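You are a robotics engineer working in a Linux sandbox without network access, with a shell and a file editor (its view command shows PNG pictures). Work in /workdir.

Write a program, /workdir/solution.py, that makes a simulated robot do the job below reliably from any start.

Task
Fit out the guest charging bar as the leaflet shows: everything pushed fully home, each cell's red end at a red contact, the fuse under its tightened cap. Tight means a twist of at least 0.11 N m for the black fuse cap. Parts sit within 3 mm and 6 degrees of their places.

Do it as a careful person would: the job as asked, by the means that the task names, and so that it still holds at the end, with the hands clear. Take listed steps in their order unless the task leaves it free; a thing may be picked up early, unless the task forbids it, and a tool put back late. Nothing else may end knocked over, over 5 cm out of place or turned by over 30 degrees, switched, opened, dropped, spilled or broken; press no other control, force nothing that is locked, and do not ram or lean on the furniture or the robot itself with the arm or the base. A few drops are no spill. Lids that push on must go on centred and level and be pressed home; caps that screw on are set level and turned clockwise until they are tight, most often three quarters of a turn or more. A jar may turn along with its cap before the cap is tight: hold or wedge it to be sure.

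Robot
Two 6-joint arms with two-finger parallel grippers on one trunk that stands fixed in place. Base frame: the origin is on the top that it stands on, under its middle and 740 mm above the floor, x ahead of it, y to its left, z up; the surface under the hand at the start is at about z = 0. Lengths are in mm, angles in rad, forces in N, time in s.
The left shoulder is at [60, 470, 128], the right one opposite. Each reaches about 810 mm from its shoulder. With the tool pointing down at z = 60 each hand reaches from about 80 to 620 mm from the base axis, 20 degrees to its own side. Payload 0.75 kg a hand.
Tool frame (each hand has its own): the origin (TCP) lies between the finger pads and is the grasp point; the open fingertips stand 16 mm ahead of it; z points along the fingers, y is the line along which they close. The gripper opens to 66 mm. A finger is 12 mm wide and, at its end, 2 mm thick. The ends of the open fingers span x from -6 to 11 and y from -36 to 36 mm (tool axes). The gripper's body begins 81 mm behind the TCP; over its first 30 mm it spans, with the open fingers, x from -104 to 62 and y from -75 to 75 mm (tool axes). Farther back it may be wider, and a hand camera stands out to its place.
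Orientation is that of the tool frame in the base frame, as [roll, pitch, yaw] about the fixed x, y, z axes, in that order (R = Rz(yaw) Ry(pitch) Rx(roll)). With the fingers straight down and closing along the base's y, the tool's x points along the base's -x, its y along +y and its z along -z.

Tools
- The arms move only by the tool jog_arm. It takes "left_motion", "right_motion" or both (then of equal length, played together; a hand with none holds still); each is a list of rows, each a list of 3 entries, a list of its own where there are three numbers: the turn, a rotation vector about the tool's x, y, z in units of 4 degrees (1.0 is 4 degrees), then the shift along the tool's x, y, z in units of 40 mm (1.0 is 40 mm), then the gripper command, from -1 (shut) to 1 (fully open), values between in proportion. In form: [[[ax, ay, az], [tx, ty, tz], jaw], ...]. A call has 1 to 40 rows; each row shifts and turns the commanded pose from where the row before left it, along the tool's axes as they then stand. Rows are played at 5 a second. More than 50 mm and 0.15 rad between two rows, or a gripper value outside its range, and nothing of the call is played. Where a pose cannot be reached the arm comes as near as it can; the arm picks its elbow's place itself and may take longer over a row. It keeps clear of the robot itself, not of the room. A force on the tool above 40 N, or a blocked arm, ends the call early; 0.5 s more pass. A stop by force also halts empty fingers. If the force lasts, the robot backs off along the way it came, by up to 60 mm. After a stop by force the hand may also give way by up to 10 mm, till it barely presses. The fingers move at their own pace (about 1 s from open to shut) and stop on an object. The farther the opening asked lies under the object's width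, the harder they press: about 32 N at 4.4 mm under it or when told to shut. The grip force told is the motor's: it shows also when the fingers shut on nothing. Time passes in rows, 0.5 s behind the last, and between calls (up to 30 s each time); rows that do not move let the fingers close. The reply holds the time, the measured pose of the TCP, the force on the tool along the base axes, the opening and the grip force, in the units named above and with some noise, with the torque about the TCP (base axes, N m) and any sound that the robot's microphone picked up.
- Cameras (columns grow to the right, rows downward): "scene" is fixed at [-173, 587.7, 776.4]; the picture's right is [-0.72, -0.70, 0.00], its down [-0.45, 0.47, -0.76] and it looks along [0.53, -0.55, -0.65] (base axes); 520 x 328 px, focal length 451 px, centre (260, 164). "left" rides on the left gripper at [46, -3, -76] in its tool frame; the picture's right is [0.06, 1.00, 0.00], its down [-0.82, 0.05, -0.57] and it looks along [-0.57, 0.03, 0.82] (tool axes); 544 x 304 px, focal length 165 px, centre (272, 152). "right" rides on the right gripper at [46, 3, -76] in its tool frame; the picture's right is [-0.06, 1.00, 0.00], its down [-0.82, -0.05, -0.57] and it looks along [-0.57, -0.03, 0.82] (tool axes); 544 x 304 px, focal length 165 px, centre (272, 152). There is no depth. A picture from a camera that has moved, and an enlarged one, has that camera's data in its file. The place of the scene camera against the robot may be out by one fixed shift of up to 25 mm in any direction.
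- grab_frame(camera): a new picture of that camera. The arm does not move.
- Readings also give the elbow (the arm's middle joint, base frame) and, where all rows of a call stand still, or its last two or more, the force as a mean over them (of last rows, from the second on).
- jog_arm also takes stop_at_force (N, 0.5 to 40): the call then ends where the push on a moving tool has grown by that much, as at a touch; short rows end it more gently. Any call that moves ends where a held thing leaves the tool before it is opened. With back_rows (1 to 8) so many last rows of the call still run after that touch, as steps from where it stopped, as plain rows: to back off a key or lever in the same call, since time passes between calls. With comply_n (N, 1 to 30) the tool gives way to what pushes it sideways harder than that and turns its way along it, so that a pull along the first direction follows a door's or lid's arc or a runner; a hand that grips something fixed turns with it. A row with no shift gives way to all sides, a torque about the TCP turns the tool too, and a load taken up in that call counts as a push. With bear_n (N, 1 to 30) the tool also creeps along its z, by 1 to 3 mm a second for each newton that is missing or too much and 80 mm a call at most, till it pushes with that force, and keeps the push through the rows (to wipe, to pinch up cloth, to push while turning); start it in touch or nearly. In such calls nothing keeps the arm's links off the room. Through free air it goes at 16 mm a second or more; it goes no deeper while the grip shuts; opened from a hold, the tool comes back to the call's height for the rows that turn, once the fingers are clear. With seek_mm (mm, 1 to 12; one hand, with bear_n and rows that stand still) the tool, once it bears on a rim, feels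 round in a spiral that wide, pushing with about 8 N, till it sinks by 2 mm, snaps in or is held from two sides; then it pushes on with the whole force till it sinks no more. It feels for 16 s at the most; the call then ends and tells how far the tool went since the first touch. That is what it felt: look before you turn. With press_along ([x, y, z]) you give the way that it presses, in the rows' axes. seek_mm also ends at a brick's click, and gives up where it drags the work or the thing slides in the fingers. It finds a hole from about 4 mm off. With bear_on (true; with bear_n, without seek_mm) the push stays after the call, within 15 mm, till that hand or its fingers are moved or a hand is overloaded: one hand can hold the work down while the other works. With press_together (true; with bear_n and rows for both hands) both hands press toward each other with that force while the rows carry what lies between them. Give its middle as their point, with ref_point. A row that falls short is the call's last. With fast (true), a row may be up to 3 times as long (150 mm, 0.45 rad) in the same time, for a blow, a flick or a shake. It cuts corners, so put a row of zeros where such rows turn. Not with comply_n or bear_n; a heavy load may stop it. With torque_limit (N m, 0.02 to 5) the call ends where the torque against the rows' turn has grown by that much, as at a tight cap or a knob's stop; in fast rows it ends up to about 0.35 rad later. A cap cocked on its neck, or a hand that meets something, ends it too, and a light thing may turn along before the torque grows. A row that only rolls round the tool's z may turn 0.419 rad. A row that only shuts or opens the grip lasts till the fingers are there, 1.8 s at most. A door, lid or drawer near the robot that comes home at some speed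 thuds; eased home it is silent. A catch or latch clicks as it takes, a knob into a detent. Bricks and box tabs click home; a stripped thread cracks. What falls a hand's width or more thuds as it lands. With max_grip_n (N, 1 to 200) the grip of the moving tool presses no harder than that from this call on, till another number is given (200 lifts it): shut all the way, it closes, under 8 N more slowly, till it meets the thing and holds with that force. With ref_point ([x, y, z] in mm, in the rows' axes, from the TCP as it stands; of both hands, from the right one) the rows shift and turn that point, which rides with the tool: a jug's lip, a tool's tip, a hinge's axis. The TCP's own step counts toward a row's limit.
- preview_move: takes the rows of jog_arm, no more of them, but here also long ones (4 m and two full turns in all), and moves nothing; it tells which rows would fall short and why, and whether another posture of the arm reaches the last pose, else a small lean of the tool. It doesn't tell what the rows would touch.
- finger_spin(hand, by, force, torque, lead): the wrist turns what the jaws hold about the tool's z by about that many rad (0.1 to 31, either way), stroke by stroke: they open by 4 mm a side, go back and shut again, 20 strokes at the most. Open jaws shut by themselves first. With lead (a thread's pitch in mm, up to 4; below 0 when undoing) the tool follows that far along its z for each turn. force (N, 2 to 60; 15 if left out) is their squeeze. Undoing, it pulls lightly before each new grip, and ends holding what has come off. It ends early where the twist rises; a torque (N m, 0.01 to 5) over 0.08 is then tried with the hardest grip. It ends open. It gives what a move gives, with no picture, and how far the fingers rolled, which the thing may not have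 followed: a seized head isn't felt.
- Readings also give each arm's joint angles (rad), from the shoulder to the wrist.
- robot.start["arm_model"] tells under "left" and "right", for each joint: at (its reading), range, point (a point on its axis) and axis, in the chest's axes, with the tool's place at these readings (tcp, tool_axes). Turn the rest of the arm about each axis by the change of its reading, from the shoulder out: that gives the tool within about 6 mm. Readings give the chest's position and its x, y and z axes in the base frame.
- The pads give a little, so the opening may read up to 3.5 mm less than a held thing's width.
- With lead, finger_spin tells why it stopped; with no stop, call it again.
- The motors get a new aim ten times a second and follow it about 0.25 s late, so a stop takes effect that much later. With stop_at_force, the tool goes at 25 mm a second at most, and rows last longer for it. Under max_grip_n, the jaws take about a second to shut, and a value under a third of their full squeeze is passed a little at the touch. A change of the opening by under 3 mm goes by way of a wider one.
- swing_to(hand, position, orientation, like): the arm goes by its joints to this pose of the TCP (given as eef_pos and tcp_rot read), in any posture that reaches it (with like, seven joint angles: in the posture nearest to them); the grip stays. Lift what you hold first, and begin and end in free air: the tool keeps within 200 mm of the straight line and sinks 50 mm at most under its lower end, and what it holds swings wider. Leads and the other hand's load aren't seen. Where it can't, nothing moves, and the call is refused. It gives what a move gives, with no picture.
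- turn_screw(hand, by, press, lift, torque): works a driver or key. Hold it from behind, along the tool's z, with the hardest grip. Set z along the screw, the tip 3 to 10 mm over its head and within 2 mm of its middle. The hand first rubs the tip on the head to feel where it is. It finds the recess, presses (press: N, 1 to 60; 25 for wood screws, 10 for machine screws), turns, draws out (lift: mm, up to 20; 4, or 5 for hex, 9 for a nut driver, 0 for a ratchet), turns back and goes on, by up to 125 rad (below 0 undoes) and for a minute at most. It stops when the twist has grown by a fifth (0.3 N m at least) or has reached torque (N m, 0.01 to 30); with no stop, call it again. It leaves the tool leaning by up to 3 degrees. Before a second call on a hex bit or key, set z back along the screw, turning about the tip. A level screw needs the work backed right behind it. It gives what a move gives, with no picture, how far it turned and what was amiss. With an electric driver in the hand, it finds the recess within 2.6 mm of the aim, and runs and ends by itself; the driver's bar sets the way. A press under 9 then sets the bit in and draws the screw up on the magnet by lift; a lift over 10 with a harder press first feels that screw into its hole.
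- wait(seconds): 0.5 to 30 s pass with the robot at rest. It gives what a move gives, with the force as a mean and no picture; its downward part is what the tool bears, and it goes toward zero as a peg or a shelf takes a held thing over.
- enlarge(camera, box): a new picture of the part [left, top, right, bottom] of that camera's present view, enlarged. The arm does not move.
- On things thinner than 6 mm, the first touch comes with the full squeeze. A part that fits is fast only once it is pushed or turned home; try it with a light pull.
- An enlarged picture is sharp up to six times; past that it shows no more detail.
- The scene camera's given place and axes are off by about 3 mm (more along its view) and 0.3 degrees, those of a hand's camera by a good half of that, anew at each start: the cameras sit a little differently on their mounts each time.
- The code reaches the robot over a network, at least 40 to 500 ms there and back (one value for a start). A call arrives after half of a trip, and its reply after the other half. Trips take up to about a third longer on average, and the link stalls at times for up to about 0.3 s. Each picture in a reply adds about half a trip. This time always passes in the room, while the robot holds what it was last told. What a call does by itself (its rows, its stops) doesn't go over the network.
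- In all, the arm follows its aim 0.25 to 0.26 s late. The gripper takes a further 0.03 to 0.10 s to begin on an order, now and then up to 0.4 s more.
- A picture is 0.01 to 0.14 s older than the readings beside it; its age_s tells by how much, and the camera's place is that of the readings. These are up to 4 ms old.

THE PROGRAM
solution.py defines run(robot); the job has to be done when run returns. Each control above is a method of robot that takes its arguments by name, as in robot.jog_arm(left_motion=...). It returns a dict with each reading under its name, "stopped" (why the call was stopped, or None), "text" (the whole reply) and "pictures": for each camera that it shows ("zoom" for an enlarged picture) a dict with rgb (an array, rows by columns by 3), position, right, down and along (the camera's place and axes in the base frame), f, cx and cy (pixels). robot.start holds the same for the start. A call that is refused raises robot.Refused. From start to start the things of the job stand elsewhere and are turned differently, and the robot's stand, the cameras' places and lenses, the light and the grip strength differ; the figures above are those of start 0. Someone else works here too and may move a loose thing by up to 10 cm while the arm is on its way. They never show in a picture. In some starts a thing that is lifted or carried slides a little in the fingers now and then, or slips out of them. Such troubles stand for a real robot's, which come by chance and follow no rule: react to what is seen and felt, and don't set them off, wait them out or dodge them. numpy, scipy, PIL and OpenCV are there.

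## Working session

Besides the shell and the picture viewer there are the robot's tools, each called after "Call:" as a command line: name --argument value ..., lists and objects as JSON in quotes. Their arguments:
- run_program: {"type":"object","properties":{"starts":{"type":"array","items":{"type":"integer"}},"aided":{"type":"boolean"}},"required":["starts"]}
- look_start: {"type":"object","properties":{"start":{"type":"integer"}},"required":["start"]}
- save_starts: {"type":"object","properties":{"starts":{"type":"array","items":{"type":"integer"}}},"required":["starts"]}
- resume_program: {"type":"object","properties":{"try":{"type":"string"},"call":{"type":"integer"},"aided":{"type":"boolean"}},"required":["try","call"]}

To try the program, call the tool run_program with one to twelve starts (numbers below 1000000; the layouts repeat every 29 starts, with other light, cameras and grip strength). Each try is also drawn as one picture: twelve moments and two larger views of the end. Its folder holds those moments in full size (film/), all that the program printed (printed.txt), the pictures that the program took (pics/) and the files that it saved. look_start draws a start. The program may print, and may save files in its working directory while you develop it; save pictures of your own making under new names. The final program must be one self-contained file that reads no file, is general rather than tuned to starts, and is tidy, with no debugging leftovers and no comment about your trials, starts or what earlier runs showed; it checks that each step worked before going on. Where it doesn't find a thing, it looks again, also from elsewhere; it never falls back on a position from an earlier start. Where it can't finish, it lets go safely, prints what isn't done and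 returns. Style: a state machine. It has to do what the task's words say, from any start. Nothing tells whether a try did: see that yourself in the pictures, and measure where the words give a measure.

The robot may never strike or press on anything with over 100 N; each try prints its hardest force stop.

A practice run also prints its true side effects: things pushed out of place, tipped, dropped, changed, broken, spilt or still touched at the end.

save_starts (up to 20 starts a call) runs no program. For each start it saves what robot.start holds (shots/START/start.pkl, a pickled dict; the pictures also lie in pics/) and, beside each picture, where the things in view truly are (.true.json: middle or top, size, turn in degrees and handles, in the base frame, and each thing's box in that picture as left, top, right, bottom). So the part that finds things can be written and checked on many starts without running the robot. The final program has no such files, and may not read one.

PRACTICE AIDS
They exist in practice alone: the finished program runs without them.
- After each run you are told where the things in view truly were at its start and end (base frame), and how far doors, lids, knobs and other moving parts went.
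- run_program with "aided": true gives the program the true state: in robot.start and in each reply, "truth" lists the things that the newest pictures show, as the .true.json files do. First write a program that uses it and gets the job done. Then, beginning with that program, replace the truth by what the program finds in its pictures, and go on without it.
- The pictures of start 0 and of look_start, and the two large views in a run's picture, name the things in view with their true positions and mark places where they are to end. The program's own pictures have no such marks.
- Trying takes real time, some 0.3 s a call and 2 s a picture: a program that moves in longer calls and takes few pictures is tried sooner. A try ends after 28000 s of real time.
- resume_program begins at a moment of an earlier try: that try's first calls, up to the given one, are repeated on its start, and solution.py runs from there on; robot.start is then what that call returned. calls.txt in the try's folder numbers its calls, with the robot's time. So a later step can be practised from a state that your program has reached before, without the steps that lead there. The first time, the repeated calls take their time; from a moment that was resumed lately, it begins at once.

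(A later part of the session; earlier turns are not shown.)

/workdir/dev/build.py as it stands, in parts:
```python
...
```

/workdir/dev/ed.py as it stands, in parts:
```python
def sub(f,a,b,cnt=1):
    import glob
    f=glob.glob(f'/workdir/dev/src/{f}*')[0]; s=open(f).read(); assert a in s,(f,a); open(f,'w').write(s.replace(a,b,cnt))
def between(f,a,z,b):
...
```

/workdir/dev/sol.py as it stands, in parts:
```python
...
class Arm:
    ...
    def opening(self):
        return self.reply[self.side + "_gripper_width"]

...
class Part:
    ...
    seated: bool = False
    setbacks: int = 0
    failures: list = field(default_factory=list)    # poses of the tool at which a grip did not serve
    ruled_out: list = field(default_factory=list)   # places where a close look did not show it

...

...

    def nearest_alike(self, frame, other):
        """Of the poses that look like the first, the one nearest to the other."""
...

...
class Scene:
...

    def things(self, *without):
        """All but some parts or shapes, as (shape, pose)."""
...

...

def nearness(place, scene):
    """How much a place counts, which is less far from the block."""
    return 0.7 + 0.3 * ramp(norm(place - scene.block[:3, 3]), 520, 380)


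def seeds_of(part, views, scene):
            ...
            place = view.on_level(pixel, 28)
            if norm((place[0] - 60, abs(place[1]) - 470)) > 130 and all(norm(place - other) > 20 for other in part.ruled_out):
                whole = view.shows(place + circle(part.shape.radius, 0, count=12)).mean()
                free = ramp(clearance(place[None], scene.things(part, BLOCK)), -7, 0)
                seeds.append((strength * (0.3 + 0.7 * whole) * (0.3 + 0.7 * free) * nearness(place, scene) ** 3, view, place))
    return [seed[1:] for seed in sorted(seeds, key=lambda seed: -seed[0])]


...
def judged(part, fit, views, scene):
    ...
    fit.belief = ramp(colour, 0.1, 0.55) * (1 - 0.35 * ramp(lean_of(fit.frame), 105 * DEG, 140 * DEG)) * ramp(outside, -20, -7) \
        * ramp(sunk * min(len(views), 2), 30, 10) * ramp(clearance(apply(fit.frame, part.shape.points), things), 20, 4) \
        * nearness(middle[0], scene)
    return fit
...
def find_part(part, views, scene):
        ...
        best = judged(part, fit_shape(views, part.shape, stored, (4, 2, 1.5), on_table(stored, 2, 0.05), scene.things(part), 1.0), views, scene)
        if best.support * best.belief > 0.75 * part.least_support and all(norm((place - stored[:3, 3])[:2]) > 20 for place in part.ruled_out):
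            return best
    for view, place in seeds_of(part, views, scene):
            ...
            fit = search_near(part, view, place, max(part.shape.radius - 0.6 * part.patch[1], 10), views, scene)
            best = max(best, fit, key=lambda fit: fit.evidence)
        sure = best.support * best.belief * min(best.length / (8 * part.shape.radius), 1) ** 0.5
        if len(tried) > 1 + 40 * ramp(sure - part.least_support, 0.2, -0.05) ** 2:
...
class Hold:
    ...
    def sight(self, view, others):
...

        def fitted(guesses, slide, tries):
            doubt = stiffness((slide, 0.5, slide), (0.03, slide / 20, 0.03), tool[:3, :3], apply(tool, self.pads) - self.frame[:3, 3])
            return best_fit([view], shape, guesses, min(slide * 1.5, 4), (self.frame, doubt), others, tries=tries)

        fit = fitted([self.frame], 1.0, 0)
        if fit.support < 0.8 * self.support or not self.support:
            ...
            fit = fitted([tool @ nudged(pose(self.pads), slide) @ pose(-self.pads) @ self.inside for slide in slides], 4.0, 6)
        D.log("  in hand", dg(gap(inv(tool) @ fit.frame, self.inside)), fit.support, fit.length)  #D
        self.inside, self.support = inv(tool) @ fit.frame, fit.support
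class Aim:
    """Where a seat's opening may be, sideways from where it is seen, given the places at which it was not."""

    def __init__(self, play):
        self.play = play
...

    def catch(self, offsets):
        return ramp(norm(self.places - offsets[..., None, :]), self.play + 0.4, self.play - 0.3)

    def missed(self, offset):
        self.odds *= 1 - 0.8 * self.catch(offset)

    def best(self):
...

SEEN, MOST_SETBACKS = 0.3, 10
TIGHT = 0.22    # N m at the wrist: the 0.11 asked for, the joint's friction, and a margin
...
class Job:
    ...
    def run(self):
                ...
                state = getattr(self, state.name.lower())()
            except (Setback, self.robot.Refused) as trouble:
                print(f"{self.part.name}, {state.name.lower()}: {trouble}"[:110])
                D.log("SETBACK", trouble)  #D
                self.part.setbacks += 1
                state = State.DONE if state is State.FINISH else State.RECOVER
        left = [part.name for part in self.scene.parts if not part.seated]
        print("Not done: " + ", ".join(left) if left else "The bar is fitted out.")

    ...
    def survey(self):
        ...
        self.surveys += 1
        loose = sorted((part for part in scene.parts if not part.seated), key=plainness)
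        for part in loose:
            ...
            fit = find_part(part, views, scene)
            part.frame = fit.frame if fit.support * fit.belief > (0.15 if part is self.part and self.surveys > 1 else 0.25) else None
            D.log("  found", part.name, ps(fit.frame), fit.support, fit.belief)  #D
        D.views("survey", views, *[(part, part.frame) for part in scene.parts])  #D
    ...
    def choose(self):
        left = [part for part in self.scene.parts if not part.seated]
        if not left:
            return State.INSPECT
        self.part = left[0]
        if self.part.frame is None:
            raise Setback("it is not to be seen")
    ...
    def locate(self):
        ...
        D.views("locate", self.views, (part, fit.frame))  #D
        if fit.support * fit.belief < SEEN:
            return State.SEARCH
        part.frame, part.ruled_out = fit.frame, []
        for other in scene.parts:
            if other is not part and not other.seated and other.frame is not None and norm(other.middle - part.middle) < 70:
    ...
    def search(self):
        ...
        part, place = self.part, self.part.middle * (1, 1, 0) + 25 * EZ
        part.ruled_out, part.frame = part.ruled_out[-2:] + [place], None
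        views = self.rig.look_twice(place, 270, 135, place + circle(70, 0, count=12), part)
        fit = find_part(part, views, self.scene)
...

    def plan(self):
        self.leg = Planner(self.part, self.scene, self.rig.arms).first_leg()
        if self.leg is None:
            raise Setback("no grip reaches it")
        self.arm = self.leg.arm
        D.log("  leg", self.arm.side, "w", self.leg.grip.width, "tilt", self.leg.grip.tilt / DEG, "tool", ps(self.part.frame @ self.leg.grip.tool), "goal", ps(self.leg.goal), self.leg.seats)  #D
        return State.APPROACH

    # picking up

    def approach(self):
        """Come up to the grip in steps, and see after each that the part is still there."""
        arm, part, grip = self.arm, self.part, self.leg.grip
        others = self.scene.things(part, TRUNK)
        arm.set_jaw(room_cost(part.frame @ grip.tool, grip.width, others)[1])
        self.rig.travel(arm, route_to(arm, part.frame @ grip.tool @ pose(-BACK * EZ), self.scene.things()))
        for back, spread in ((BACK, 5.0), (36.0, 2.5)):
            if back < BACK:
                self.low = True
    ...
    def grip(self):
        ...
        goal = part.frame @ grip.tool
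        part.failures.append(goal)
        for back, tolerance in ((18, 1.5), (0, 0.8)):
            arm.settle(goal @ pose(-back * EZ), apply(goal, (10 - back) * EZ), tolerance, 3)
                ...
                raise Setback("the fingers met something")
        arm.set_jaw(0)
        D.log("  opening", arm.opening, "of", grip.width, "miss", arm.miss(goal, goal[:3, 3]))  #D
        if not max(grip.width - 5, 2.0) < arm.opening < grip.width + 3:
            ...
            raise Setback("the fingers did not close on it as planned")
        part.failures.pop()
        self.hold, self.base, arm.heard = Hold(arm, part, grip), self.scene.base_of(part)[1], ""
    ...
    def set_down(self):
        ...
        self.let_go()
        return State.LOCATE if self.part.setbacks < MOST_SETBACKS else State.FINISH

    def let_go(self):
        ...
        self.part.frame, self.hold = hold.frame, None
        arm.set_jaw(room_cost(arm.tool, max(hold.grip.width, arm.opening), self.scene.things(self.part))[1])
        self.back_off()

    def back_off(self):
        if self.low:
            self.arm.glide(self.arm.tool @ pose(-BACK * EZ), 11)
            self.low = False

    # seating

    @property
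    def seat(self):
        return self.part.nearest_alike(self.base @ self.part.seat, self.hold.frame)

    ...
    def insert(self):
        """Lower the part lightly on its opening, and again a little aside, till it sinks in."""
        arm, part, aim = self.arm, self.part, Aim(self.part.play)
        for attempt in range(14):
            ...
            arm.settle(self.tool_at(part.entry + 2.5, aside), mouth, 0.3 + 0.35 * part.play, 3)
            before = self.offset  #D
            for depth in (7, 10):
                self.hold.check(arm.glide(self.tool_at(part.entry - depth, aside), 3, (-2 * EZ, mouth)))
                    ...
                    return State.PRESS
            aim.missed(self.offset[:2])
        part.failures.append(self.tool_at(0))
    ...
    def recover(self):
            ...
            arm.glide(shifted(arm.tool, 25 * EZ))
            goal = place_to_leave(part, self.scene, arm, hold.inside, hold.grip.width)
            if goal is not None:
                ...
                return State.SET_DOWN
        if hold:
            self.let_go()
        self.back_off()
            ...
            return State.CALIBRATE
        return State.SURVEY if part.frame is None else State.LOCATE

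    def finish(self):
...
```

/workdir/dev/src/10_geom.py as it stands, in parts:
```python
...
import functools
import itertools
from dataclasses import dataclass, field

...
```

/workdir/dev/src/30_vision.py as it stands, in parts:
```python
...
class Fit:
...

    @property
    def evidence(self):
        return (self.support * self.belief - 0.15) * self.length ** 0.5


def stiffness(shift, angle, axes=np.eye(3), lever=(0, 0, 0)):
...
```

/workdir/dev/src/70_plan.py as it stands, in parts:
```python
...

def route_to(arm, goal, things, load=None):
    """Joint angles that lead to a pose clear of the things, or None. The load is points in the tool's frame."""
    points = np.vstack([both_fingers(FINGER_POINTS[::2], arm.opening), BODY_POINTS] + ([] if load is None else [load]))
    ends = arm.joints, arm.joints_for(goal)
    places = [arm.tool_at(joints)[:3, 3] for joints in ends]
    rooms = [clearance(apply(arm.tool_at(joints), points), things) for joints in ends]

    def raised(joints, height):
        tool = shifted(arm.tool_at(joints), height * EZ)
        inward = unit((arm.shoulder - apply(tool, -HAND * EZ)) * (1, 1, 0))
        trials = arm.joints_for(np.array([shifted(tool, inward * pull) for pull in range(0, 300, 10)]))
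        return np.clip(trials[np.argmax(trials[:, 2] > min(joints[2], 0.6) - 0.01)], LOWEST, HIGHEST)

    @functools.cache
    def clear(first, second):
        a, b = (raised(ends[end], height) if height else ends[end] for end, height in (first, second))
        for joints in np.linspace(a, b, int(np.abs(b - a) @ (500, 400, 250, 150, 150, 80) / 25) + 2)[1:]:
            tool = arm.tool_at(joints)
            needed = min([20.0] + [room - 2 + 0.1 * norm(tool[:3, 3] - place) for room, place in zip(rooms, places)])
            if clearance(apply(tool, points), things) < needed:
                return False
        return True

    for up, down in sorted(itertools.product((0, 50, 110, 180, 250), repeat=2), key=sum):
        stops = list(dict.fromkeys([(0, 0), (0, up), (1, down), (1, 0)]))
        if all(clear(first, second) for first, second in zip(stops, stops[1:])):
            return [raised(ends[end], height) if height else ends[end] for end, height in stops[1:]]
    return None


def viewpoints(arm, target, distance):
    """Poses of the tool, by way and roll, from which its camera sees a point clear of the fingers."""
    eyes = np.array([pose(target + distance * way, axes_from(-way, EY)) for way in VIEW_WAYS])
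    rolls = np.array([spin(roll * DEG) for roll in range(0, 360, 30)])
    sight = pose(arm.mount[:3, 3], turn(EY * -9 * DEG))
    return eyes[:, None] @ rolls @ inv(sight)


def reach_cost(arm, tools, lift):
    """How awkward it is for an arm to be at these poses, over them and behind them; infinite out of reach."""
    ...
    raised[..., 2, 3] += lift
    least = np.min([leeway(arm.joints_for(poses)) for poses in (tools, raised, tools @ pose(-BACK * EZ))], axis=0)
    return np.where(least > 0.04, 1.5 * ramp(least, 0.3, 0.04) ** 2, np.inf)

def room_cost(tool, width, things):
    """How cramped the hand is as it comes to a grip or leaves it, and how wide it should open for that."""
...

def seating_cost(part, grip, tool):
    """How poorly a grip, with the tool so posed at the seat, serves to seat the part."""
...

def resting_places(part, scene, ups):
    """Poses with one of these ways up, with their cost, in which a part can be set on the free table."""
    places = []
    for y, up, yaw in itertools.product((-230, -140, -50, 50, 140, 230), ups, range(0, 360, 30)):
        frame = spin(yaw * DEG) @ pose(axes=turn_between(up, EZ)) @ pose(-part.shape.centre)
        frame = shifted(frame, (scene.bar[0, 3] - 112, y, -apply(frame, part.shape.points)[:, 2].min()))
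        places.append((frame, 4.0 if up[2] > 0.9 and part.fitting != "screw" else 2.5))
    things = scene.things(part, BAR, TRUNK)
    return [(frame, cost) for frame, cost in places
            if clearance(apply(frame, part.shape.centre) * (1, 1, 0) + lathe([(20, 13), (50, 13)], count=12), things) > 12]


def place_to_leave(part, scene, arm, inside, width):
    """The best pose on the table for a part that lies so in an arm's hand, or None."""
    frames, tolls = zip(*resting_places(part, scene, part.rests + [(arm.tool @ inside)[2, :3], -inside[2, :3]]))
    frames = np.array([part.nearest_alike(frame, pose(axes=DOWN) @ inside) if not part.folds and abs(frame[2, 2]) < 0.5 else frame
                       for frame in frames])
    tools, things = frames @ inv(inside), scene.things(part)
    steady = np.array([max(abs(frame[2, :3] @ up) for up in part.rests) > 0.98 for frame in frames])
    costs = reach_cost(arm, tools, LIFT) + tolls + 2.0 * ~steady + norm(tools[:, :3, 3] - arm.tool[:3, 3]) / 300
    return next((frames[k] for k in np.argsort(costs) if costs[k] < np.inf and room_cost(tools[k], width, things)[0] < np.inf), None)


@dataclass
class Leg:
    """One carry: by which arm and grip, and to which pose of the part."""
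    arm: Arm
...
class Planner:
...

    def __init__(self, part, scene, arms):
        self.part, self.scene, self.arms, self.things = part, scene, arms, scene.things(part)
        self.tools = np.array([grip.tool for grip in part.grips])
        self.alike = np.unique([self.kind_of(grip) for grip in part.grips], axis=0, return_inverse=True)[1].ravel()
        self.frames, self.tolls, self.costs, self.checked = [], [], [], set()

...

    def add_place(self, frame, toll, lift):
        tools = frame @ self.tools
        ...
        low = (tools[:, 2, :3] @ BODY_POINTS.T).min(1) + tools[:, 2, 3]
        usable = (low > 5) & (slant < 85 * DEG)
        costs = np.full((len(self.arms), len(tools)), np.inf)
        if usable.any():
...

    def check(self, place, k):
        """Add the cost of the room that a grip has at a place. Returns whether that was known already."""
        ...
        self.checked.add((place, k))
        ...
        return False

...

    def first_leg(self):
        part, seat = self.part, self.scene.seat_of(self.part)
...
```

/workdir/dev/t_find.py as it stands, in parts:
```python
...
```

```bash
cd /workdir/dev; head -14 src/10_geom.py; cat > /tmp/e.py <<'E'
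import sys; sys.path.insert(0,'/workdir/dev')
from ed import *
sub('10','import itertools\n','import heapq\nimport itertools\n')
between('70','def route_to','def viewpoints','''def route_to(arm, goal, things, load=None):
    """Joint angles that lead to a pose clear of the things, or None. The load is points in the tool's frame."""
    points = np.vstack([both_fingers(FINGER_POINTS[::2], arm.opening), BODY_POINTS] + ([] if load is None else [load]))
    stops = [arm.joints, arm.joints_for(goal)]
    ends = [arm.tool_at(joints) for joints in stops]
    rooms = [clearance(apply(tool, points), things) for tool in ends]
    for tool, joints in zip(ends, list(stops)):
        inward = unit((arm.shoulder - apply(tool, -HAND * EZ)) * (1, 1, 0))
        for height in (50, 110, 180, 250):
            trials = arm.joints_for(np.array([shifted(tool, height * EZ + inward * pull) for pull in range(0, 300, 10)]))
            stops.append(np.clip(trials[np.argmax(trials[:, 2] > min(joints[2], 0.6) - 0.01)], LOWEST, HIGHEST))
        stops.append(np.r_[arm.joints_for(pose((270, arm.sign * max(arm.sign * tool[1, 3], 60), 260), DOWN))[:5], joints[5]])

    def span(first, second):
        return np.abs(stops[second] - stops[first]) @ (500, 400, 250, 150, 150, 80)

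    def clear(first, second):
        for joints in np.linspace(stops[first], stops[second], int(span(first, second) / 25) + 2)[1:]:
            tool = arm.tool_at(joints)
            needed = min([20.0] + [room - 2 + 0.1 * norm((tool - end)[:3, 3]) for room, end in zip(rooms, ends)])
            if clearance(apply(tool, points), things) < needed:
                return False
        return True

    queue, reached = [(0.0, [0])], set()
    while queue:
        length, path = heapq.heappop(queue)
        last = path[-1]
        if last not in reached and (last == 0 or clear(*path[-2:])):
            if last == 1:
                return [stops[k] for k in path[1:]]
            reached.add(last)
            for k in set(range(len(stops))) - reached:
                heapq.heappush(queue, (length + span(last, k) + span(k, 1) - span(last, 1) + 30, path + [k]))
    return None


''')
between('70','def room_cost','def seating_cost','''def room_cost(tool, width, things, give=0.0):
    """How cramped the hand is as it comes to a grip or leaves it, and how wide it should open for that.

    The fingers may nudge things by as much as is given."""
    body = clearance(apply(tool, np.vstack([BODY_POINTS, BODY_POINTS[::3] - BACK * EZ])), things)
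    best = (np.inf, min(width + 6, OPEN))
    if body < 5 - give:
        return best
    for opening in sorted({min(width + extra, OPEN) for extra in (16, 10, 6)}, reverse=True):
        points = both_fingers(FINGER_POINTS, opening)
        path = np.vstack([points, both_fingers(FINGER_TIP, width + 2), both_fingers(FINGER_TIP, (width + opening) / 2)]
                         + [both_fingers(FINGER_TIP, opening) - back * EZ for back in (8, 16, 26, 38)])
        room = clearance(apply(tool, path), things, 5)
        if room > -0.5 - give:
            best = min(best, (3 * (max(4.5 - room, 0) / 5) ** 2 + 0.8 * ramp(opening - width, 16, 6) ** 2, opening))
        if room > 4.5 or room < -8 - give:
            break
    return best[0] + 1.5 * ramp(body, 20, 5) ** 2, best[1]


''')
between('70','def resting_places','@dataclass\nclass Leg','''def resting_places(part, scene, ups):
    """Poses with one of these ways up, with their cost, in which a part can be set on the free table."""
    things, places = scene.things(part, BAR, TRUNK), []
    for y in (-250, -170, -80, 80, 170, 250):
        spot = np.array([scene.bar[0, 3] - 112, y, 0])
        if clearance(spot + lathe([(20, 13), (50, 13)], count=12), things) > 12:
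            for up, yaw in itertools.product(ups, range(0, 360, 30)):
                frame = spin(yaw * DEG) @ pose(axes=turn_between(up, EZ)) @ pose(-part.shape.centre)
                frame = shifted(frame, spot - apply(frame, part.shape.points)[:, 2].min() * EZ)
                places.append((frame, 4.0 if up[2] > 0.9 and part.fitting != "screw" else 2.5))
    return places


def places_to_leave(part, scene, arm, frame, inside, width):
    """Poses on the table, the best first, for a part at this pose that lies so in an arm's hand."""
    places = resting_places(part, scene, part.rests + [frame[2, :3], -inside[2, :3]])
    if places:
        frames = np.array([part.nearest_alike(place, pose(axes=DOWN) @ inside) if not part.folds and abs(place[2, 2]) < 0.5 else place
                           for place, _ in places])
        tools, things = frames @ inv(inside), scene.things(part)
        steady = np.array([max(abs(place[2, :3] @ up) for up in part.rests) > 0.98 for place in frames])
        costs = reach_cost(arm, tools, LIFT) + [toll for _, toll in places] + 2.0 * ~steady + norm((frames - frame)[:, :3, 3]) / 300
        yield from (frames[k] for k in np.argsort(costs) if costs[k] < np.inf and room_cost(tools[k], width, things)[0] < np.inf)


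''')
sub('70','''    def __init__(self, part, scene, arms):
        self.part, self.scene, self.arms, self.things = part, scene, arms, scene.things(part)
''','''    def __init__(self, part, scene, arms, give=0.0, without=None):
        self.part, self.scene, self.arms, self.give, self.things = part, scene, arms, give, scene.things(part, without)
''')
sub('70','''        self.costs[place][:, k] += room_cost(self.frames[place] @ self.tools[k], self.part.grips[k].width, self.things)[0]
''','''        give = self.give if place < 2 else 0.0
        self.costs[place][:, k] += room_cost(self.frames[place] @ self.tools[k], self.part.grips[k].width, self.things, give)[0]
''')
sub('70','''        usable = (low > 5) & (slant < 85 * DEG)
''','''        usable = (low > (9 if toll < np.inf else 5)) & (slant < 85 * DEG)
''')
sub('70','''            for frame, toll in resting_places(part, self.scene, part.rests):
                self.add_place(frame, toll, LIFT)
''','''            for frame, toll in resting_places(part, self.scene, part.rests):
                if norm(gap(part.nearest_alike(frame, part.frame), part.frame) * np.repeat([1, 100], 3)) > 30:
                    self.add_place(frame, toll, LIFT)
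''')
open('/workdir/dev/src/70_plan.py','a').write('''    def leg_aside(self):
        """A carry that only takes the part out of another's way."""
        part = self.part
        self.add_place(part.frame, np.inf, LIFT)
        for k in np.flatnonzero(self.costs[0].min(0) < np.inf):
            self.check(0, k)
        for side, k in sorted(np.argwhere(self.costs[0] < np.inf), key=lambda choice: self.costs[0][tuple(choice)]):
            for goal in places_to_leave(part, self.scene, self.arms[side], part.frame, inv(self.tools[k]), part.grips[k].width):
                return Leg(self.arms[side], part.grips[k], goal, False)
        return None

''')
sub('60','''    setbacks: int = 0
''','''    setbacks: int = 0
    stopovers: int = 0
''')
between('75','        fit = fitted([self.frame], 1.0, 0)','        D.log("  in hand"','''        fit = fitted([self.frame], 1.5, 0.004, 0 if self.support else 3)
        if fit.support < 0.8 * self.support or not self.support:
            slides = [np.r_[down * -tool[2, :3] * (1, 0, 1), 0, swing * DEG, 0]
                      for down, swing in itertools.product((0, 5, -5), (0, 10, -10, 22, -22))]
            slid = fitted([tool @ nudged(pose(self.pads), slide) @ pose(-self.pads) @ self.inside for slide in slides], 4.0, 0.2, 6)
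            D.log("  slid", dg(gap(inv(tool) @ slid.frame, self.inside)), slid.evidence / fit.evidence)  #D
            fit = slid if slid.evidence > 1.2 * max(fit.evidence, 0) else fit
''')
sub('75','def fitted(guesses, slide, tries):','def fitted(guesses, slide, swing, tries):')
sub('75','(0.03, slide / 20, 0.03)','(0.02, swing, 0.02)')
between('75','    def __init__(self, play):','    def catch','''    def __init__(self, play, closing):
        self.play = play
        steps = np.linspace(-1, 1, 41) * (2 + 3 * play)
        self.places = np.array(list(itertools.product(steps, repeat=2)))
        across = self.places @ unit(closing[:2])
        along = (norm(self.places) ** 2 - across ** 2) / (1 + 0.5 * play) ** 2
        self.odds = (1 + (across ** 2 + along) / (0.6 + 0.4 * play) ** 2) ** -2

''')
sub('75','''    def missed(self, offset):
        self.odds *= 1 - 0.8 * self.catch(offset)
''','''    def missed(self, *offsets):
        self.odds *= (1 - 0.5 * self.catch(np.array(offsets))).prod(0)
''')
sub('75','''given the places at which it was not."""''','''given the places at which it was not.

    A part lies less surely along the pads than across them."""''')
# job
sub('80','SEEN, MOST_SETBACKS = 0.3, 10','MOST_SETBACKS, MOST_STOPOVERS = 10, 8')
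sub('80','''            except (Setback, self.robot.Refused) as trouble:
''','''            except Exception as trouble:
                if not isinstance(trouble, Setback): import traceback; D.log("CRASH", traceback.format_exc())  #D
''')
sub('80','''                state = State.DONE if state is State.FINISH else State.RECOVER
''','''                state = State.DONE if state is State.FINISH or self.part.setbacks > MOST_SETBACKS + 3 else State.RECOVER
            if D.clock > 1900 or D.n > 1000: D.log("OVERTIME"); break  #D
''')
sub('80','if fit.support * fit.belief < SEEN:','if fit.support * fit.belief < part.least_support - 0.015 * part.setbacks:')
sub('80','''        part.frame, part.ruled_out = fit.frame, []
''','''        part.frame = fit.frame
''')
between('80','    def plan(self):','        self.arm = self.leg.arm','''    def plan(self):
        """Plan the next carry. If no grip reaches the part, a neighbour is taken aside, or the fingers may nudge things."""
        part, scene, arms = self.part, self.scene, self.rig.arms
        if part is not scene.loose[0]:
            self.leg = Planner(part, scene, arms).leg_aside() or Planner(part, scene, arms, 2.0).leg_aside()
        else:
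            self.leg = Planner(part, scene, arms).first_leg()
            others = [other for other in scene.loose[1:] if other.frame is not None and not other.setbacks and other.stopovers < 2]
            for other in sorted(others, key=lambda other: norm(other.middle - part.middle))[:3] if self.leg is None else ():
                if Planner(part, scene, arms, without=other).first_leg():
                    self.part = other
                    return State.LOCATE
            self.leg = self.leg or Planner(part, scene, arms, 2.0 + 0.5 * min(part.setbacks, 4)).first_leg()
        if self.leg is None:
            if part.setbacks % 2:
                part.rule_out()
            raise Setback("no grip reaches it")
''')
sub('80','''        part.ruled_out, part.frame = part.ruled_out[-2:] + [place], None
''','''        part.rule_out()
''')
sub('60','''    def nearest_alike(''','''    def rule_out(self):
        """Forget the part's pose, and look for it elsewhere first."""
        self.ruled_out, self.frame = self.ruled_out[-2:] + [self.middle * (1, 1, 0) + 25 * EZ], None

    def nearest_alike(''')
sub('60','''    def things(self, *without):''','''    @property
    def loose(self):
        return [part for part in self.parts if not part.seated]

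    def things(self, *without):''')
sub('80','''        left = [part.name for part in self.scene.parts if not part.seated]
''','''        left = [part.name for part in self.scene.loose]
''')
sub('80','sorted((part for part in scene.parts if not part.seated), key=plainness)','sorted(scene.loose, key=plainness)')
sub('80','''        left = [part for part in self.scene.parts if not part.seated]
        if not left:
            return State.INSPECT
        self.part = left[0]
''','''        if not self.scene.loose:
            return State.INSPECT
        self.part = self.scene.loose[0]
''')
sub('80','''        arm.set_jaw(room_cost(part.frame @ grip.tool, grip.width, others)[1])
''','''        part.failures.append(part.frame @ grip.tool)
        arm.set_jaw(room_cost(part.frame @ grip.tool, grip.width, others, 4.0)[1])
''')
sub('80','''        part.failures.append(goal)
''','')
between('80','        arm.set_jaw(0)\n        D.log("  opening"','        part.failures.pop()','''        for squeeze, margin in ((8, 6), (200, 3)):
            arm.set_jaw(0, max_grip_n=squeeze)
            D.log("  opening", arm.opening, "of", grip.width, "miss", arm.miss(goal, goal[:3, 3]), arm.reply[arm.side + "_grip_force"])  #D
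            if not max(grip.width - 5, 2.0) < arm.opening < grip.width + margin:
                arm.set_jaw(max(arm.opening, grip.width) + 8, max_grip_n=200)
                raise Setback("the fingers did not close on it as planned")
''')
sub('80','''        return State.LOCATE if self.part.setbacks < MOST_SETBACKS else State.FINISH
''','''        self.part.stopovers += 1
        return State.CHOOSE if self.part.setbacks < MOST_SETBACKS and self.part.stopovers < MOST_STOPOVERS else State.FINISH
''')
sub('80','self.scene.things(self.part))[1])','self.scene.things(self.part), 4.0)[1])')
sub('80','Aim(self.part.play)','Aim(self.part.play, self.arm.tool[:3, 1])')
sub('80','            before = self.offset  #D\n','            before = self.offset\n')
sub('80','aim.missed(self.offset[:2])','aim.missed(aside, before[:2], self.offset[:2])')
between('80','            goal = place_to_leave(','        if hold:\n','''            for goal in itertools.islice(places_to_leave(part, self.scene, arm, hold.frame, hold.inside, hold.grip.width), 12):
                if route_to(arm, hold.tool_for(shifted(goal, LIFT * EZ)), self.scene.things(part), hold.load):
                    self.leg = Leg(arm, hold.grip, goal, False)
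                    return State.SET_DOWN
''')
sub('80','''        return State.SURVEY if part.frame is None else State.LOCATE
''','''        return State.SURVEY if part.frame is None else State.CHOOSE
''')
sub('65',''' and all(norm(place - other) > 20 for other in part.ruled_out):
''',''':
''')
sub('65','''def nearness(place, scene):
    """How much a place counts, which is less far from the block."""
    return 0.7 + 0.3 * ramp(norm(place - scene.block[:3, 3]), 520, 380)
''','''def likelihood(part, place, scene):
    """How much a place counts for a part: less far from the block, and where it has been looked for in vain."""
    in_vain = sum(norm((place - other)[:2]) < 25 for other in part.ruled_out)
    return (0.7 + 0.3 * ramp(norm(place - scene.block[:3, 3]), 520, 380)) * 0.7 ** in_vain
''')
sub('65','nearness(place, scene) ** 3','likelihood(part, place, scene) ** 3')
sub('65','''things), 20, 4) \\
        * nearness(middle[0], scene)
''','''things), 20, 4)
''')
sub('65','''            best = max(best, fit, key=lambda fit: fit.evidence)
''','''            fit.belief *= likelihood(part, apply(fit.frame, part.shape.centre), scene)
            best = max(best, fit, key=lambda fit: fit.evidence)
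''')
sub('65','''        if best.support * best.belief > 0.75 * part.least_support and all(norm((place - stored[:3, 3])[:2]) > 20 for place in part.ruled_out):
''','''        best.belief *= likelihood(part, stored[:3, 3], scene)
        if best.support * best.belief > 0.75 * part.least_support:
''')
sub('60','self.ruled_out[-2:] +','self.ruled_out[-3:] +')
E
python3 /tmp/e.py; python3 build.py; cat > t_plan.py <<'E'
"""t_plan.py runs... : plan every part of the surveyed scene, hop by hop, with routes"""
from t_find import *
def scene_of(s):
    f=f'/tmp/sc_{os.path.basename(rundir(s))}.pkl'; J,V=survey_views(s)
    if not os.path.exists(f):
        J.rig.survey=lambda shift:V; J.surveys=0; J.survey(); D.job=J; pickle.dump(D.world(),open(f,'wb'))
    restore(J,pickle.load(open(f,'rb'))); return J
def put(arm,T,op): arm.read=forward(arm.shoulder,arm.joints_for(T)); arm.reply={arm.side+'_gripper_width':op}
def plan_all(J,s):
    sc=J.scene; line=f'{s}:'; t=time.time()
    for p in sc.loose:
        line+=f' |{p.name.replace("fuse ","")[:4]}'; J.part=p
        for hop in range(7):
            try:
                if J.plan() is State.LOCATE: line+=f' ASIDE {J.part.name[:4]}'; J.plan()
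            except Setback as e: line+=' NOPLAN'; break
            q,L=J.part,J.leg; T=q.frame@L.grip.tool; c,op=room_cost(T,L.grip.width,sc.things(q),4)
            put(L.arm,pose((300,L.arm.sign*200,250),DOWN),op); r1=route_to(L.arm,T@pose(-BACK*EZ),sc.things())
            put(L.arm,shifted(T,LIFT*EZ),L.grip.width); G=shifted(L.goal,(q.entry+HOVER if L.seats else LIFT)*EZ)@L.grip.tool
            r2=route_to(L.arm,G,sc.things(q),apply(inv(L.grip.tool),q.shape.hull))
            c2=room_cost(L.goal@L.grip.tool,L.grip.width,sc.things(q),4)[0]
            if c>1.5 or c2>1.5 or not L.seats or hop or L.grip.cost>1: line+=f' w{L.grip.width:.0f}t{L.grip.tilt/DEG:.0f}c{c:.1f}'+(f'/{c2:.1f}' if c2>1.5 else '')
            line+=('' if r1 else ' NOROUTE1')+('' if r2 else ' NOROUTE2')
            q.frame=shifted(L.goal,(1,1,0)); q.stopovers+=1; J.part=p
            if L.seats: break
        p.frame,p.seated=sc.seat_of(p),True
    print(re.sub(r' \|\w+ ?(?= \||$)','',line),f'{time.time()-t:.0f}s',flush=True)
import re
if __name__=='__main__':
    for s in sys.argv[1:]: plan_all(scene_of(s),s)
E
(python3 t_plan.py 0 1 2 3 4 6 017_start5 > /tmp/a.txt 2>&1 & python3 t_plan.py 7 8 9 10 12 13 > /tmp/b.txt 2>&1; wait); cat /tmp/a.txt /tmp/b.txt
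```

```text
"""Fits out the guest charging bar as its leaflet shows.

Things are located by fitting their shapes to the edges in the hand cameras' pictures.
The fixed bar is the landmark on which the arms' readings are calibrated. A state machine
then finds, picks, inserts, presses and checks each part in the leaflet's order.
Lengths are in mm, angles in rad, and poses are 4 x 4 matrices.
"""
import os; os.environ["OPENBLAS_NUM_THREADS"] = "1"  #D
import enum
import functools
import itertools
from dataclasses import dataclass, field

import cv2
/workdir/dev/t_plan.py:15: UserWarning: Gimbal lock detected. Setting third angle to zero since it is not possible to uniquely determine all angles.
  if J.plan() is State.LOCATE: line+=f' ASIDE {J.part.name[:4]}'; J.plan()
0: |gree w36t50c0.0 w5t-0c0.0 |blac w26t-110c0.0 w26t-30c0.4 2s
1: |purp w14t90c1.8 w14t90c0.2 2s
2: |silv w50t-0c1.5 |purp w50t-180c2.6 w14t90c0.2 |blac w38t90c0.0 w38t-40c0.0 2s
3: 1s
4: |whit w38t90c0.0 w38t-40c0.0 1s
6: 1s
017_start5: |purp w14t90c0.4 w14t90c0.2 2s
7: |cap w24t-15c0.9 w24t-0c0.0 |purp w14t90c3.2 |yell NOPLAN 2s
8: |blac NOPLAN 2s
/workdir/dev/t_plan.py:15: UserWarning: Gimbal lock detected. Setting third angle to zero since it is not possible to uniquely determine all angles.
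  if J.plan() is State.LOCATE: line+=f' ASIDE {J.part.name[:4]}'; J.plan()
9: |blac w38t-90c0.0 w38t-40c0.0 |blue w28t70c0.8 w28t50c0.2 2s
10: 1s
12: |gree w26t-50c0.8 |blac w38t-90c0.0 w38t-40c0.0 1s
13: |gree w26t-10c0.4 |whit NOPLAN 2s
```

```bash
cd /workdir/dev; sed -i '1a import warnings; warnings.simplefilter("ignore")' dv.py; cat > why.py <<'E'
"""why.py run partindex [call] : why grips fail"""
from t_plan import *
s=sys.argv[1]; k=int(sys.argv[2]); J=job_at(s,int(sys.argv[3])) if sys.argv[3:] else scene_of(s); sc=J.scene; p=sc.parts[k]
for q in sc.parts[:k]: q.frame,q.seated=sc.seat_of(q),True
th=sc.things(p); names={BAR:'bar',BLOCK:'block',LEAFLET:'leaf',TRUNK:'trunk',**{q.shape:q.name[:5] for q in sc.parts}}
def worst(P): return min([(round(float(P[:,2].min()),1),'table')]+[(round(clearance(P+0,[t],30),1) if clearance(P,[t],30)<P[:,2].min() else 99,names.get(t[0],'clut')) for t in th])
print(s,p.name,ps(p.frame),'bar',sc.bar[:2,3],'block',sc.block[:2,3],'leaf',[l[:2,3].round() for l in sc.leaflets],len(p.grips),sorted({g.width for g in p.grips})); R=[]
for g in p.grips:
    T=p.frame@g.tool; sl=np.arccos(-T[2,2])/DEG
    if sl>75: continue
    rc=min(float(reach_cost(a,T[None],LIFT)[0]) for a in J.rig.arms); op=min(g.width+6,66)
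    b=worst(apply(T,np.vstack([BODY_POINTS,BODY_POINTS[::3]-BACK*EZ]))); f=worst(apply(T,both_fingers(FINGER_POINTS,op)))
    R.append((min(b[0]-5,f[0])-(30 if rc==np.inf else 0),f'w{g.width:.0f} t{g.tilt/DEG:.0f} slant {sl:.0f} reach {rc:.1f} body {b} fing {f} toolx {T[:3,0].round(1)}'))
for r in sorted(R)[::-1][:5]: print('  ',r[1])
E
python3 why.py 7 11; python3 why.py 8 7; python3 why.py 13 8
```

```text
7 yellow night light [ 349.41 -121.17    6.39  -75.63   -7.63  170.18] bar [282.35 -80.22] block [431.23 -87.4 ] leaf [array([ 619., -110.]), array([ 631., -688.]), array([626., 534.])] 414 [12, 20, 28, np.float64(59.0)]
   w59 t-180 slant 16 reach 0.0 body (4.3, 'blue ') fing (-2.1, 'block') toolx [ 1.  -0.2 -0.1]
   w59 t-180 slant 16 reach 0.0 body (13.0, 'blue ') fing (-4.3, 'block') toolx [-1.   0.2  0.1]
   w20 t-60 slant 17 reach 0.0 body (10.4, 'silve') fing (-5.1, 'block') toolx [-0.2 -0.9 -0.3]
   w20 t60 slant 17 reach 0.0 body (11.3, 'purpl') fing (-5.3, 'block') toolx [0.2 0.9 0.3]
   w20 t-70 slant 9 reach 0.0 body (16.2, 'blue ') fing (-5.4, 'block') toolx [-0.2 -1.  -0.1]
8 black USB charger [298.52 181.86  13.   -90.     0.    -1.66] bar [230.09 -83.55] block [377.84 -91.19] leaf [array([ 568., -692.]), array([ 574., -145.]), array([581., 529.])] 216 [26, 38]
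   w38 t90 slant 0 reach 0.0 body (30, 'bar') fing (7.0, 'table') toolx [-0. -1. -0.]
   w38 t-90 slant 0 reach 0.0 body (30, 'bar') fing (7.0, 'table') toolx [0. 1. 0.]
   w38 t100 slant 10 reach 0.0 body (30, 'bar') fing (6.1, 'table') toolx [-0.  -1.  -0.2]
   w38 t-80 slant 10 reach 0.0 body (30, 'bar') fing (6.1, 'table') toolx [ 0.   1.  -0.2]
   w38 t-100 slant 10 reach 0.0 body (22.7, 'white') fing (6.1, 'table') toolx [0.  1.  0.2]
13 white USB charger [566.19 150.95  13.   -90.    -0.   -47.22] bar [282.17 -78.61] block [432.63 -85.67] leaf [array([ 628., -121.]), array([ 634., -685.]), array([624., 535.])] 216 [26, 38]
   w38 t-120 slant 30 reach 0.4 body (-8.9, 'yello') fing (3.3, 'leaf') toolx [0.6 0.6 0.5]
   w38 t130 slant 40 reach 0.4 body (-9.2, 'leaf') fing (-1.5, 'leaf') toolx [-0.6 -0.5 -0.6]
   w38 t-130 slant 40 reach 0.5 body (-9.9, 'leaf') fing (-1.3, 'leaf') toolx [0.6 0.5 0.6]
   w38 t120 slant 30 reach 0.4 body (-10.2, 'leaf') fing (3.0, 'leaf') toolx [-0.6 -0.6 -0.5]
   w38 t-120 slant 30 reach 0.4 body (-11.2, 'leaf') fing (4.3, 'leaf') toolx [0.6 0.6 0.5]
```

```bash
cd /workdir/dev; cat > t_tmp.py <<'E'
from t_plan import *
J=scene_of(8); sc=J.scene; k=7; p=sc.parts[k]
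for q in sc.parts[:k]: q.frame,q.seated=sc.seat_of(q),True
P=Planner(p,sc,J.rig.arms); print(P.first_leg())
for pl in range(len(P.frames)):
    for k in np.flatnonzero(P.costs[pl].min(0)<np.inf): P.check(pl,k)
def kinds(pl,a): return sorted({(p.grips[k].width,round(p.grips[k].tilt/DEG)) for k in np.flatnonzero(P.costs[pl][a]<np.inf)})
for a in (0,1):
    print('pick',kinds(0,a)); print('seat',kinds(1,a))
    print('rest',sorted({x for pl in range(2,len(P.frames)) for x in kinds(pl,a) if abs(x[1])<=60}))
print(sorted({tuple(apply(f,p.shape.centre)[:2].round()) for f in P.frames[2:]}))
E
python3 t_tmp.py
```

```text
None
pick [(38, -110), (38, -100), (38, -90), (38, -80), (38, -70), (38, -60), (38, 70), (38, 80), (38, 90), (38, 100), (38, 110), (38, 120)]
seat [(26, -50), (26, -40), (26, -30), (26, -20), (26, -10), (26, 0), (26, 10), (26, 20), (26, 30), (26, 40), (26, 50), (26, 60), (26, 70), (38, -30), (38, -20), (38, -10), (38, 0), (38, 10), (38, 20), (38, 30)]
rest [(26, -60), (26, -50), (26, -40), (26, -30), (26, 50), (26, 60), (38, -60), (38, -50), (38, -40), (38, 50), (38, 60)]
pick []
seat [(26, -40), (26, -30), (26, -20), (26, -10), (26, 0), (26, 10), (26, 20), (26, 30), (26, 40), (26, 50), (38, -30), (38, -20), (38, -10), (38, 0), (38, 10), (38, 20), (38, 30)]
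rest [(26, -60), (26, -50), (26, -40), (26, -30), (26, 50), (26, 60), (38, -60), (38, -50), (38, -40), (38, 50), (38, 60)]
[(np.float64(118.0), np.float64(-250.0)), (np.float64(118.0), np.float64(-170.0)), (np.float64(118.0), np.float64(-80.0)), (np.float64(118.0), np.float64(80.0)), (np.float64(118.0), np.float64(170.0)), (np.float64(118.0), np.float64(250.0))]
```

```bash
cd /workdir/dev; cat > /tmp/e.py <<'E'
import sys; sys.path.insert(0,'/workdir/dev')
from ed import *
sub('70','def reach_cost(arm, tools, lift):','def reach_cost(arm, tools, lift=LIFT, back=BACK):')
sub('70','tools @ pose(-BACK * EZ))]','tools @ pose(-back * EZ))]')
sub('70','def room_cost(tool, width, things, give=0.0):','def room_cost(tool, width, things, give=0.0, back=BACK):')
sub('70','BODY_POINTS[::3] - BACK * EZ','BODY_POINTS[::3] - back * EZ')
sub('70','''- back * EZ for back in (8, 16, 26, 38)])''','''- step * EZ for step in (8, 16, 26, 38)])''')
sub('70','reach_cost(arm, tools, LIFT) + [toll','reach_cost(arm, tools) + [toll')
sub('70','self.frames, self.tolls, self.costs, self.checked = [], [], [], set()','self.frames, self.tolls, self.backs, self.costs, self.checked = [], [], [], [], set()')
between('70','    def add_place(','    def check(','''    def awkwardness(self, tools, height, lift=LIFT, back=BACK):
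        """For each arm the cost of these poses of the tool, at which the hand must keep a height over the table."""
        slant = np.arccos(np.clip(-tools[:, 2, 2], -1, 1))
        usable = ((tools[:, 2, :3] @ BODY_POINTS.T).min(1) + tools[:, 2, 3] > height) & (slant < 85 * DEG)
        costs = np.full((len(self.arms), len(tools)), np.inf)
        if usable.any():
            costs[:, usable] = [reach_cost(arm, tools[usable], lift, back) for arm in self.arms]
        for failed in self.part.failures:
            costs += 1.5 * ramp(angle_between(tools, failed), 50 * DEG, 0) * (norm(tools[:, :3, 3] - failed[:3, 3]) < 30)
        return costs + 0.4 * (slant / (45 * DEG)) ** 2

    def add_place(self, frame, toll, height, lift=LIFT, back=BACK):
        self.frames.append(frame)
        self.tolls.append(toll)
        self.backs.append(back)
        self.costs.append(self.awkwardness(frame @ self.tools, height, lift, back) + [grip.cost / 2 for grip in self.part.grips])

''')
sub('70','self.part.grips[k].width, self.things, give)[0]','self.part.grips[k].width, self.things, give, self.backs[place])[0]')
s=open('/workdir/dev/src/70_plan.py').read(); s=s[:s.index('    def first_leg')]+'''    def first_leg(self):
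        part, seat = self.part, self.scene.seat_of(self.part)
        self.add_place(part.frame, np.inf, 5)
        self.add_place(seat, np.inf, 5, part.entry + HOVER, 0)
        self.costs[1] += [seating_cost(part, grip, seat @ grip.tool) for grip in part.grips]
        total, carries = self.solve()
        if total > 4:
            for place in (0, 1):
                for k in np.flatnonzero(self.costs[place].min(0) < np.inf):
                    self.check(place, k)
            for frame, toll in resting_places(part, self.scene, part.rests):
                if norm(gap(part.nearest_alike(frame, part.frame), part.frame) * np.repeat([1, 100], 3)) > 30:
                    self.add_place(frame, toll, 9)
            total, carries = self.solve()
        if not carries:
            return self.leg_aside() if self.costs[0].min() > 2.5 or not part.stopovers else None
        side, _, taken, goal, left = carries[0]
        return Leg(self.arms[side], part.grips[taken], self.frames[goal] @ self.tools[left] @ inv(self.tools[taken]), goal == 1)

    def leg_aside(self):
        """A carry to the free table, for which the grip may be askew."""
        part = self.part
        grips = [variant for grip in part.grips if (part.frame @ grip.tool)[2, 2] < -0.45 for variant in grip.variants()]
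        tools = part.frame @ np.array([grip.tool for grip in grips]).reshape(-1, 4, 4)
        costs = self.awkwardness(tools, 5) + [grip.cost / 2 for grip in grips]
        queue = [(costs[side, k], False, side, k) for side, k in np.argwhere(costs < np.inf)]
        heapq.heapify(queue)
        while queue:
            cost, checked, side, k = heapq.heappop(queue)
            if checked:
                for goal in places_to_leave(part, self.scene, self.arms[side], part.frame, inv(grips[k].tool), grips[k].width):
                    return Leg(self.arms[side], grips[k], goal, False)
            elif (room := room_cost(tools[k], grips[k].width, self.things, self.give)[0]) < np.inf:
                heapq.heappush(queue, (cost + room, True, side, k))
        return None

'''
open('/workdir/dev/src/70_plan.py','w').write(s)
between('60','    @property\n    def across','    @property\n    def tilt','''    def variants(self):
        """The grip itself, and shifted or turned so little that the pads still hold."""
        pads = pose((PAD_X, 0, 12))
        for roll, yaw, shift in itertools.product((0, 9, -9, 18, -18), (0, 10, -10), (0, 2.5, -2.5)):
            change = pose(shift * EX, turn(np.array([roll, 0, yaw]) * DEG))
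            yield Grip(self.tool @ pads @ change @ inv(pads), self.width + (abs(roll) > 10),
                       self.cost + (roll / 10) ** 2 + (yaw / 10) ** 2 + abs(shift) / 4)

''')
between('80','            others = [other for other in scene.loose[1:]','            self.leg = self.leg or','''            others = [other for other in scene.loose[1:] if other.frame is not None and not other.setbacks and other.stopovers < 2]
            ends = np.array([part.middle, scene.seat_of(part)[:3, 3]])
            for other in sorted(others, key=lambda other: norm(ends - other.middle).min())[:3] if self.leg is None else ():
                if Planner(part, scene, arms, without=other).first_leg():
                    self.part = other
                    return State.LOCATE
''')
between('80','    def back_off(self):','    # seating','''    def back_off(self):
        """Draw the hand back along the fingers, or upward where there is no room for that."""
        if self.low:
            arm, tool = self.arm, self.arm.tool
            behind = tool @ pose(-BACK * EZ)
            free = leeway(arm.joints_for(behind)) > -0.02 and clearance(apply(behind, BODY_POINTS), self.scene.things()) > 2
            self.low = False
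            arm.glide(behind if free else shifted(tool, LIFT * EZ), 11)

''')
E
python3 /tmp/e.py; grep -n "across\b" src/*.py | grep -v "grips_across\|30_vision\|32_search\|75_rig"; python3 build.py; sed -i "s/line+=f' w{L.grip.width:.0f}t/line+=f' {\"\" if any(L.grip is g for g in q.grips) else \"V%.1f\"%L.grip.cost}w{L.grip.width:.0f}t/" t_plan.py; (python3 t_plan.py 0 1 2 3 4 6 017_start5 > /tmp/a.txt 2>&1 & python3 t_plan.py 7 8 9 10 12 13 > /tmp/b.txt 2>&1; wait); cat /tmp/a.txt /tmp/b.txt
```

```text
src/70_plan.py:136:        closing = grip.tool[0, 1 if grip.across else 2] + 1j * grip.tool[1, 1 if grip.across else 2]
Traceback (most recent call last):
  File "/workdir/dev/t_plan.py", line 30, in <module>
    for s in sys.argv[1:]: plan_all(scene_of(s),s)
                           ~~~~~~~~^^^^^^^^^^^^^^^
  File "/workdir/dev/t_plan.py", line 15, in plan_all
    if J.plan() is State.LOCATE: line+=f' ASIDE {J.part.name[:4]}'; J.plan()
       ~~~~~~^^
  File "/workdir/dev/sol.py", line 2010, in plan
    self.leg = Planner(part, scene, arms).first_leg()
               ~~~~~~~^^^^^^^^^^^^^^^^^^^
  File "/workdir/dev/sol.py", line 1587, in __init__
    self.alike = np.unique([self.kind_of(grip) for grip in part.grips], axis=0, return_inverse=True)[1].ravel()
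                            ~~~~~~~~~~~~^^^^^^
  File "/workdir/dev/sol.py", line 1592, in kind_of
    closing = grip.tool[0, 1 if grip.across else 2] + 1j * grip.tool[1, 1 if grip.across else 2]
                                ^^^^^^^^^^^
AttributeError: 'Grip' object has no attribute 'across'
Traceback (most recent call last):
  File "/workdir/dev/t_plan.py", line 30, in <module>
    for s in sys.argv[1:]: plan_all(scene_of(s),s)
                           ~~~~~~~~^^^^^^^^^^^^^^^
  File "/workdir/dev/t_plan.py", line 15, in plan_all
    if J.plan() is State.LOCATE: line+=f' ASIDE {J.part.name[:4]}'; J.plan()
       ~~~~~~^^
  File "/workdir/dev/sol.py", line 2010, in plan
    self.leg = Planner(part, scene, arms).first_leg()
               ~~~~~~~^^^^^^^^^^^^^^^^^^^
  File "/workdir/dev/sol.py", line 1587, in __init__
    self.alike = np.unique([self.kind_of(grip) for grip in part.grips], axis=0, return_inverse=True)[1].ravel()
                            ~~~~~~~~~~~~^^^^^^
  File "/workdir/dev/sol.py", line 1592, in kind_of
    closing = grip.tool[0, 1 if grip.across else 2] + 1j * grip.tool[1, 1 if grip.across else 2]
                                ^^^^^^^^^^^
AttributeError: 'Grip' object has no attribute 'across'
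```

```bash
cd /workdir/dev; python3 - <<'E'
from ed import *
between('70','        closing = grip.tool[0, 1 if','        return np.round','''        level = grip.tool[:, 1 if abs(grip.tool[2, 1]) < 0.5 else 2]
        bearing = complex(*level[:2]) ** self.part.folds
''')
E
python3 build.py; (python3 t_plan.py 0 1 2 3 4 6 017_start5 > /tmp/a.txt 2>&1 & python3 t_plan.py 7 8 9 10 12 13 > /tmp/b.txt 2>&1; wait); cat /tmp/a.txt /tmp/b.txt | tail -20
```

```text
0: |gree w36t50c0.0 w5t-0c0.0 |blac w26t-110c0.0 w26t-30c0.4 1s
1: |purp w14t90c1.8 w14t90c0.2 2s
2: |silv w50t-0c1.5 |purp w50t-180c2.6 w14t90c0.2 |blac w38t90c0.0 w38t-40c0.0 2s
3: 1s
4: |whit w38t90c0.0 w38t-40c0.0 1s
6: 1s
017_start5: |purp w14t90c0.4 w14t90c0.2 2s
7: |cap w24t-15c0.9 w24t-0c0.0 |purp w14t90c3.2 |yell V4.4w59t-48c0.7 w28t50c0.0 3s
8: |blac w38t90c0.0 w38t-40c0.0/inf 1s
9: |blac w38t-90c0.0 w38t-40c0.0 |blue w28t70c0.8 w28t50c0.2 2s
10: 1s
12: |gree w26t-50c0.8 |blac w38t-90c0.0 w38t-40c0.0 1s
13: |gree w26t-10c0.4 |whit V1.0w38t90c0.5 w38t-40c0.0 1s
```

```bash
cd /workdir/dev; python3 - <<'E'
from ed import *
sub('80','self.scene.things(self.part), 4.0)[1])','self.scene.things(self.part), 4.0, 0)[1])')
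E
python3 build.py /workdir/solution.py; python3 build.py; python3 -m pyflakes /workdir/solution.py 2>&1 | head
cat > summ.sh <<'E'
# summ.sh RUN : one line per try + setbacks
for d in /workdir/runs/$1_start*; do echo "${d##*start}: $(tail -1 $d/log.txt | cut -c1-50) | $(tail -1 $d/printed.txt | cut -c1-40) | $(grep -E 'SETBACK|CRASH|OVERTIME|== |thud|STOPPED' $d/log.txt | awk '/== /{st=$4; p=$5; next} /twist|torque/{next} {n=substr($1,2); $1=$2=""; printf "%s %s/%s:%s; ", n, substr(p,1,5), st, substr($0,3,38)}' | sed 's/SETBACK //g' | cut -c1-${2:-500})"; done
E
```

```text
python3.13: No module named pyflakes
```

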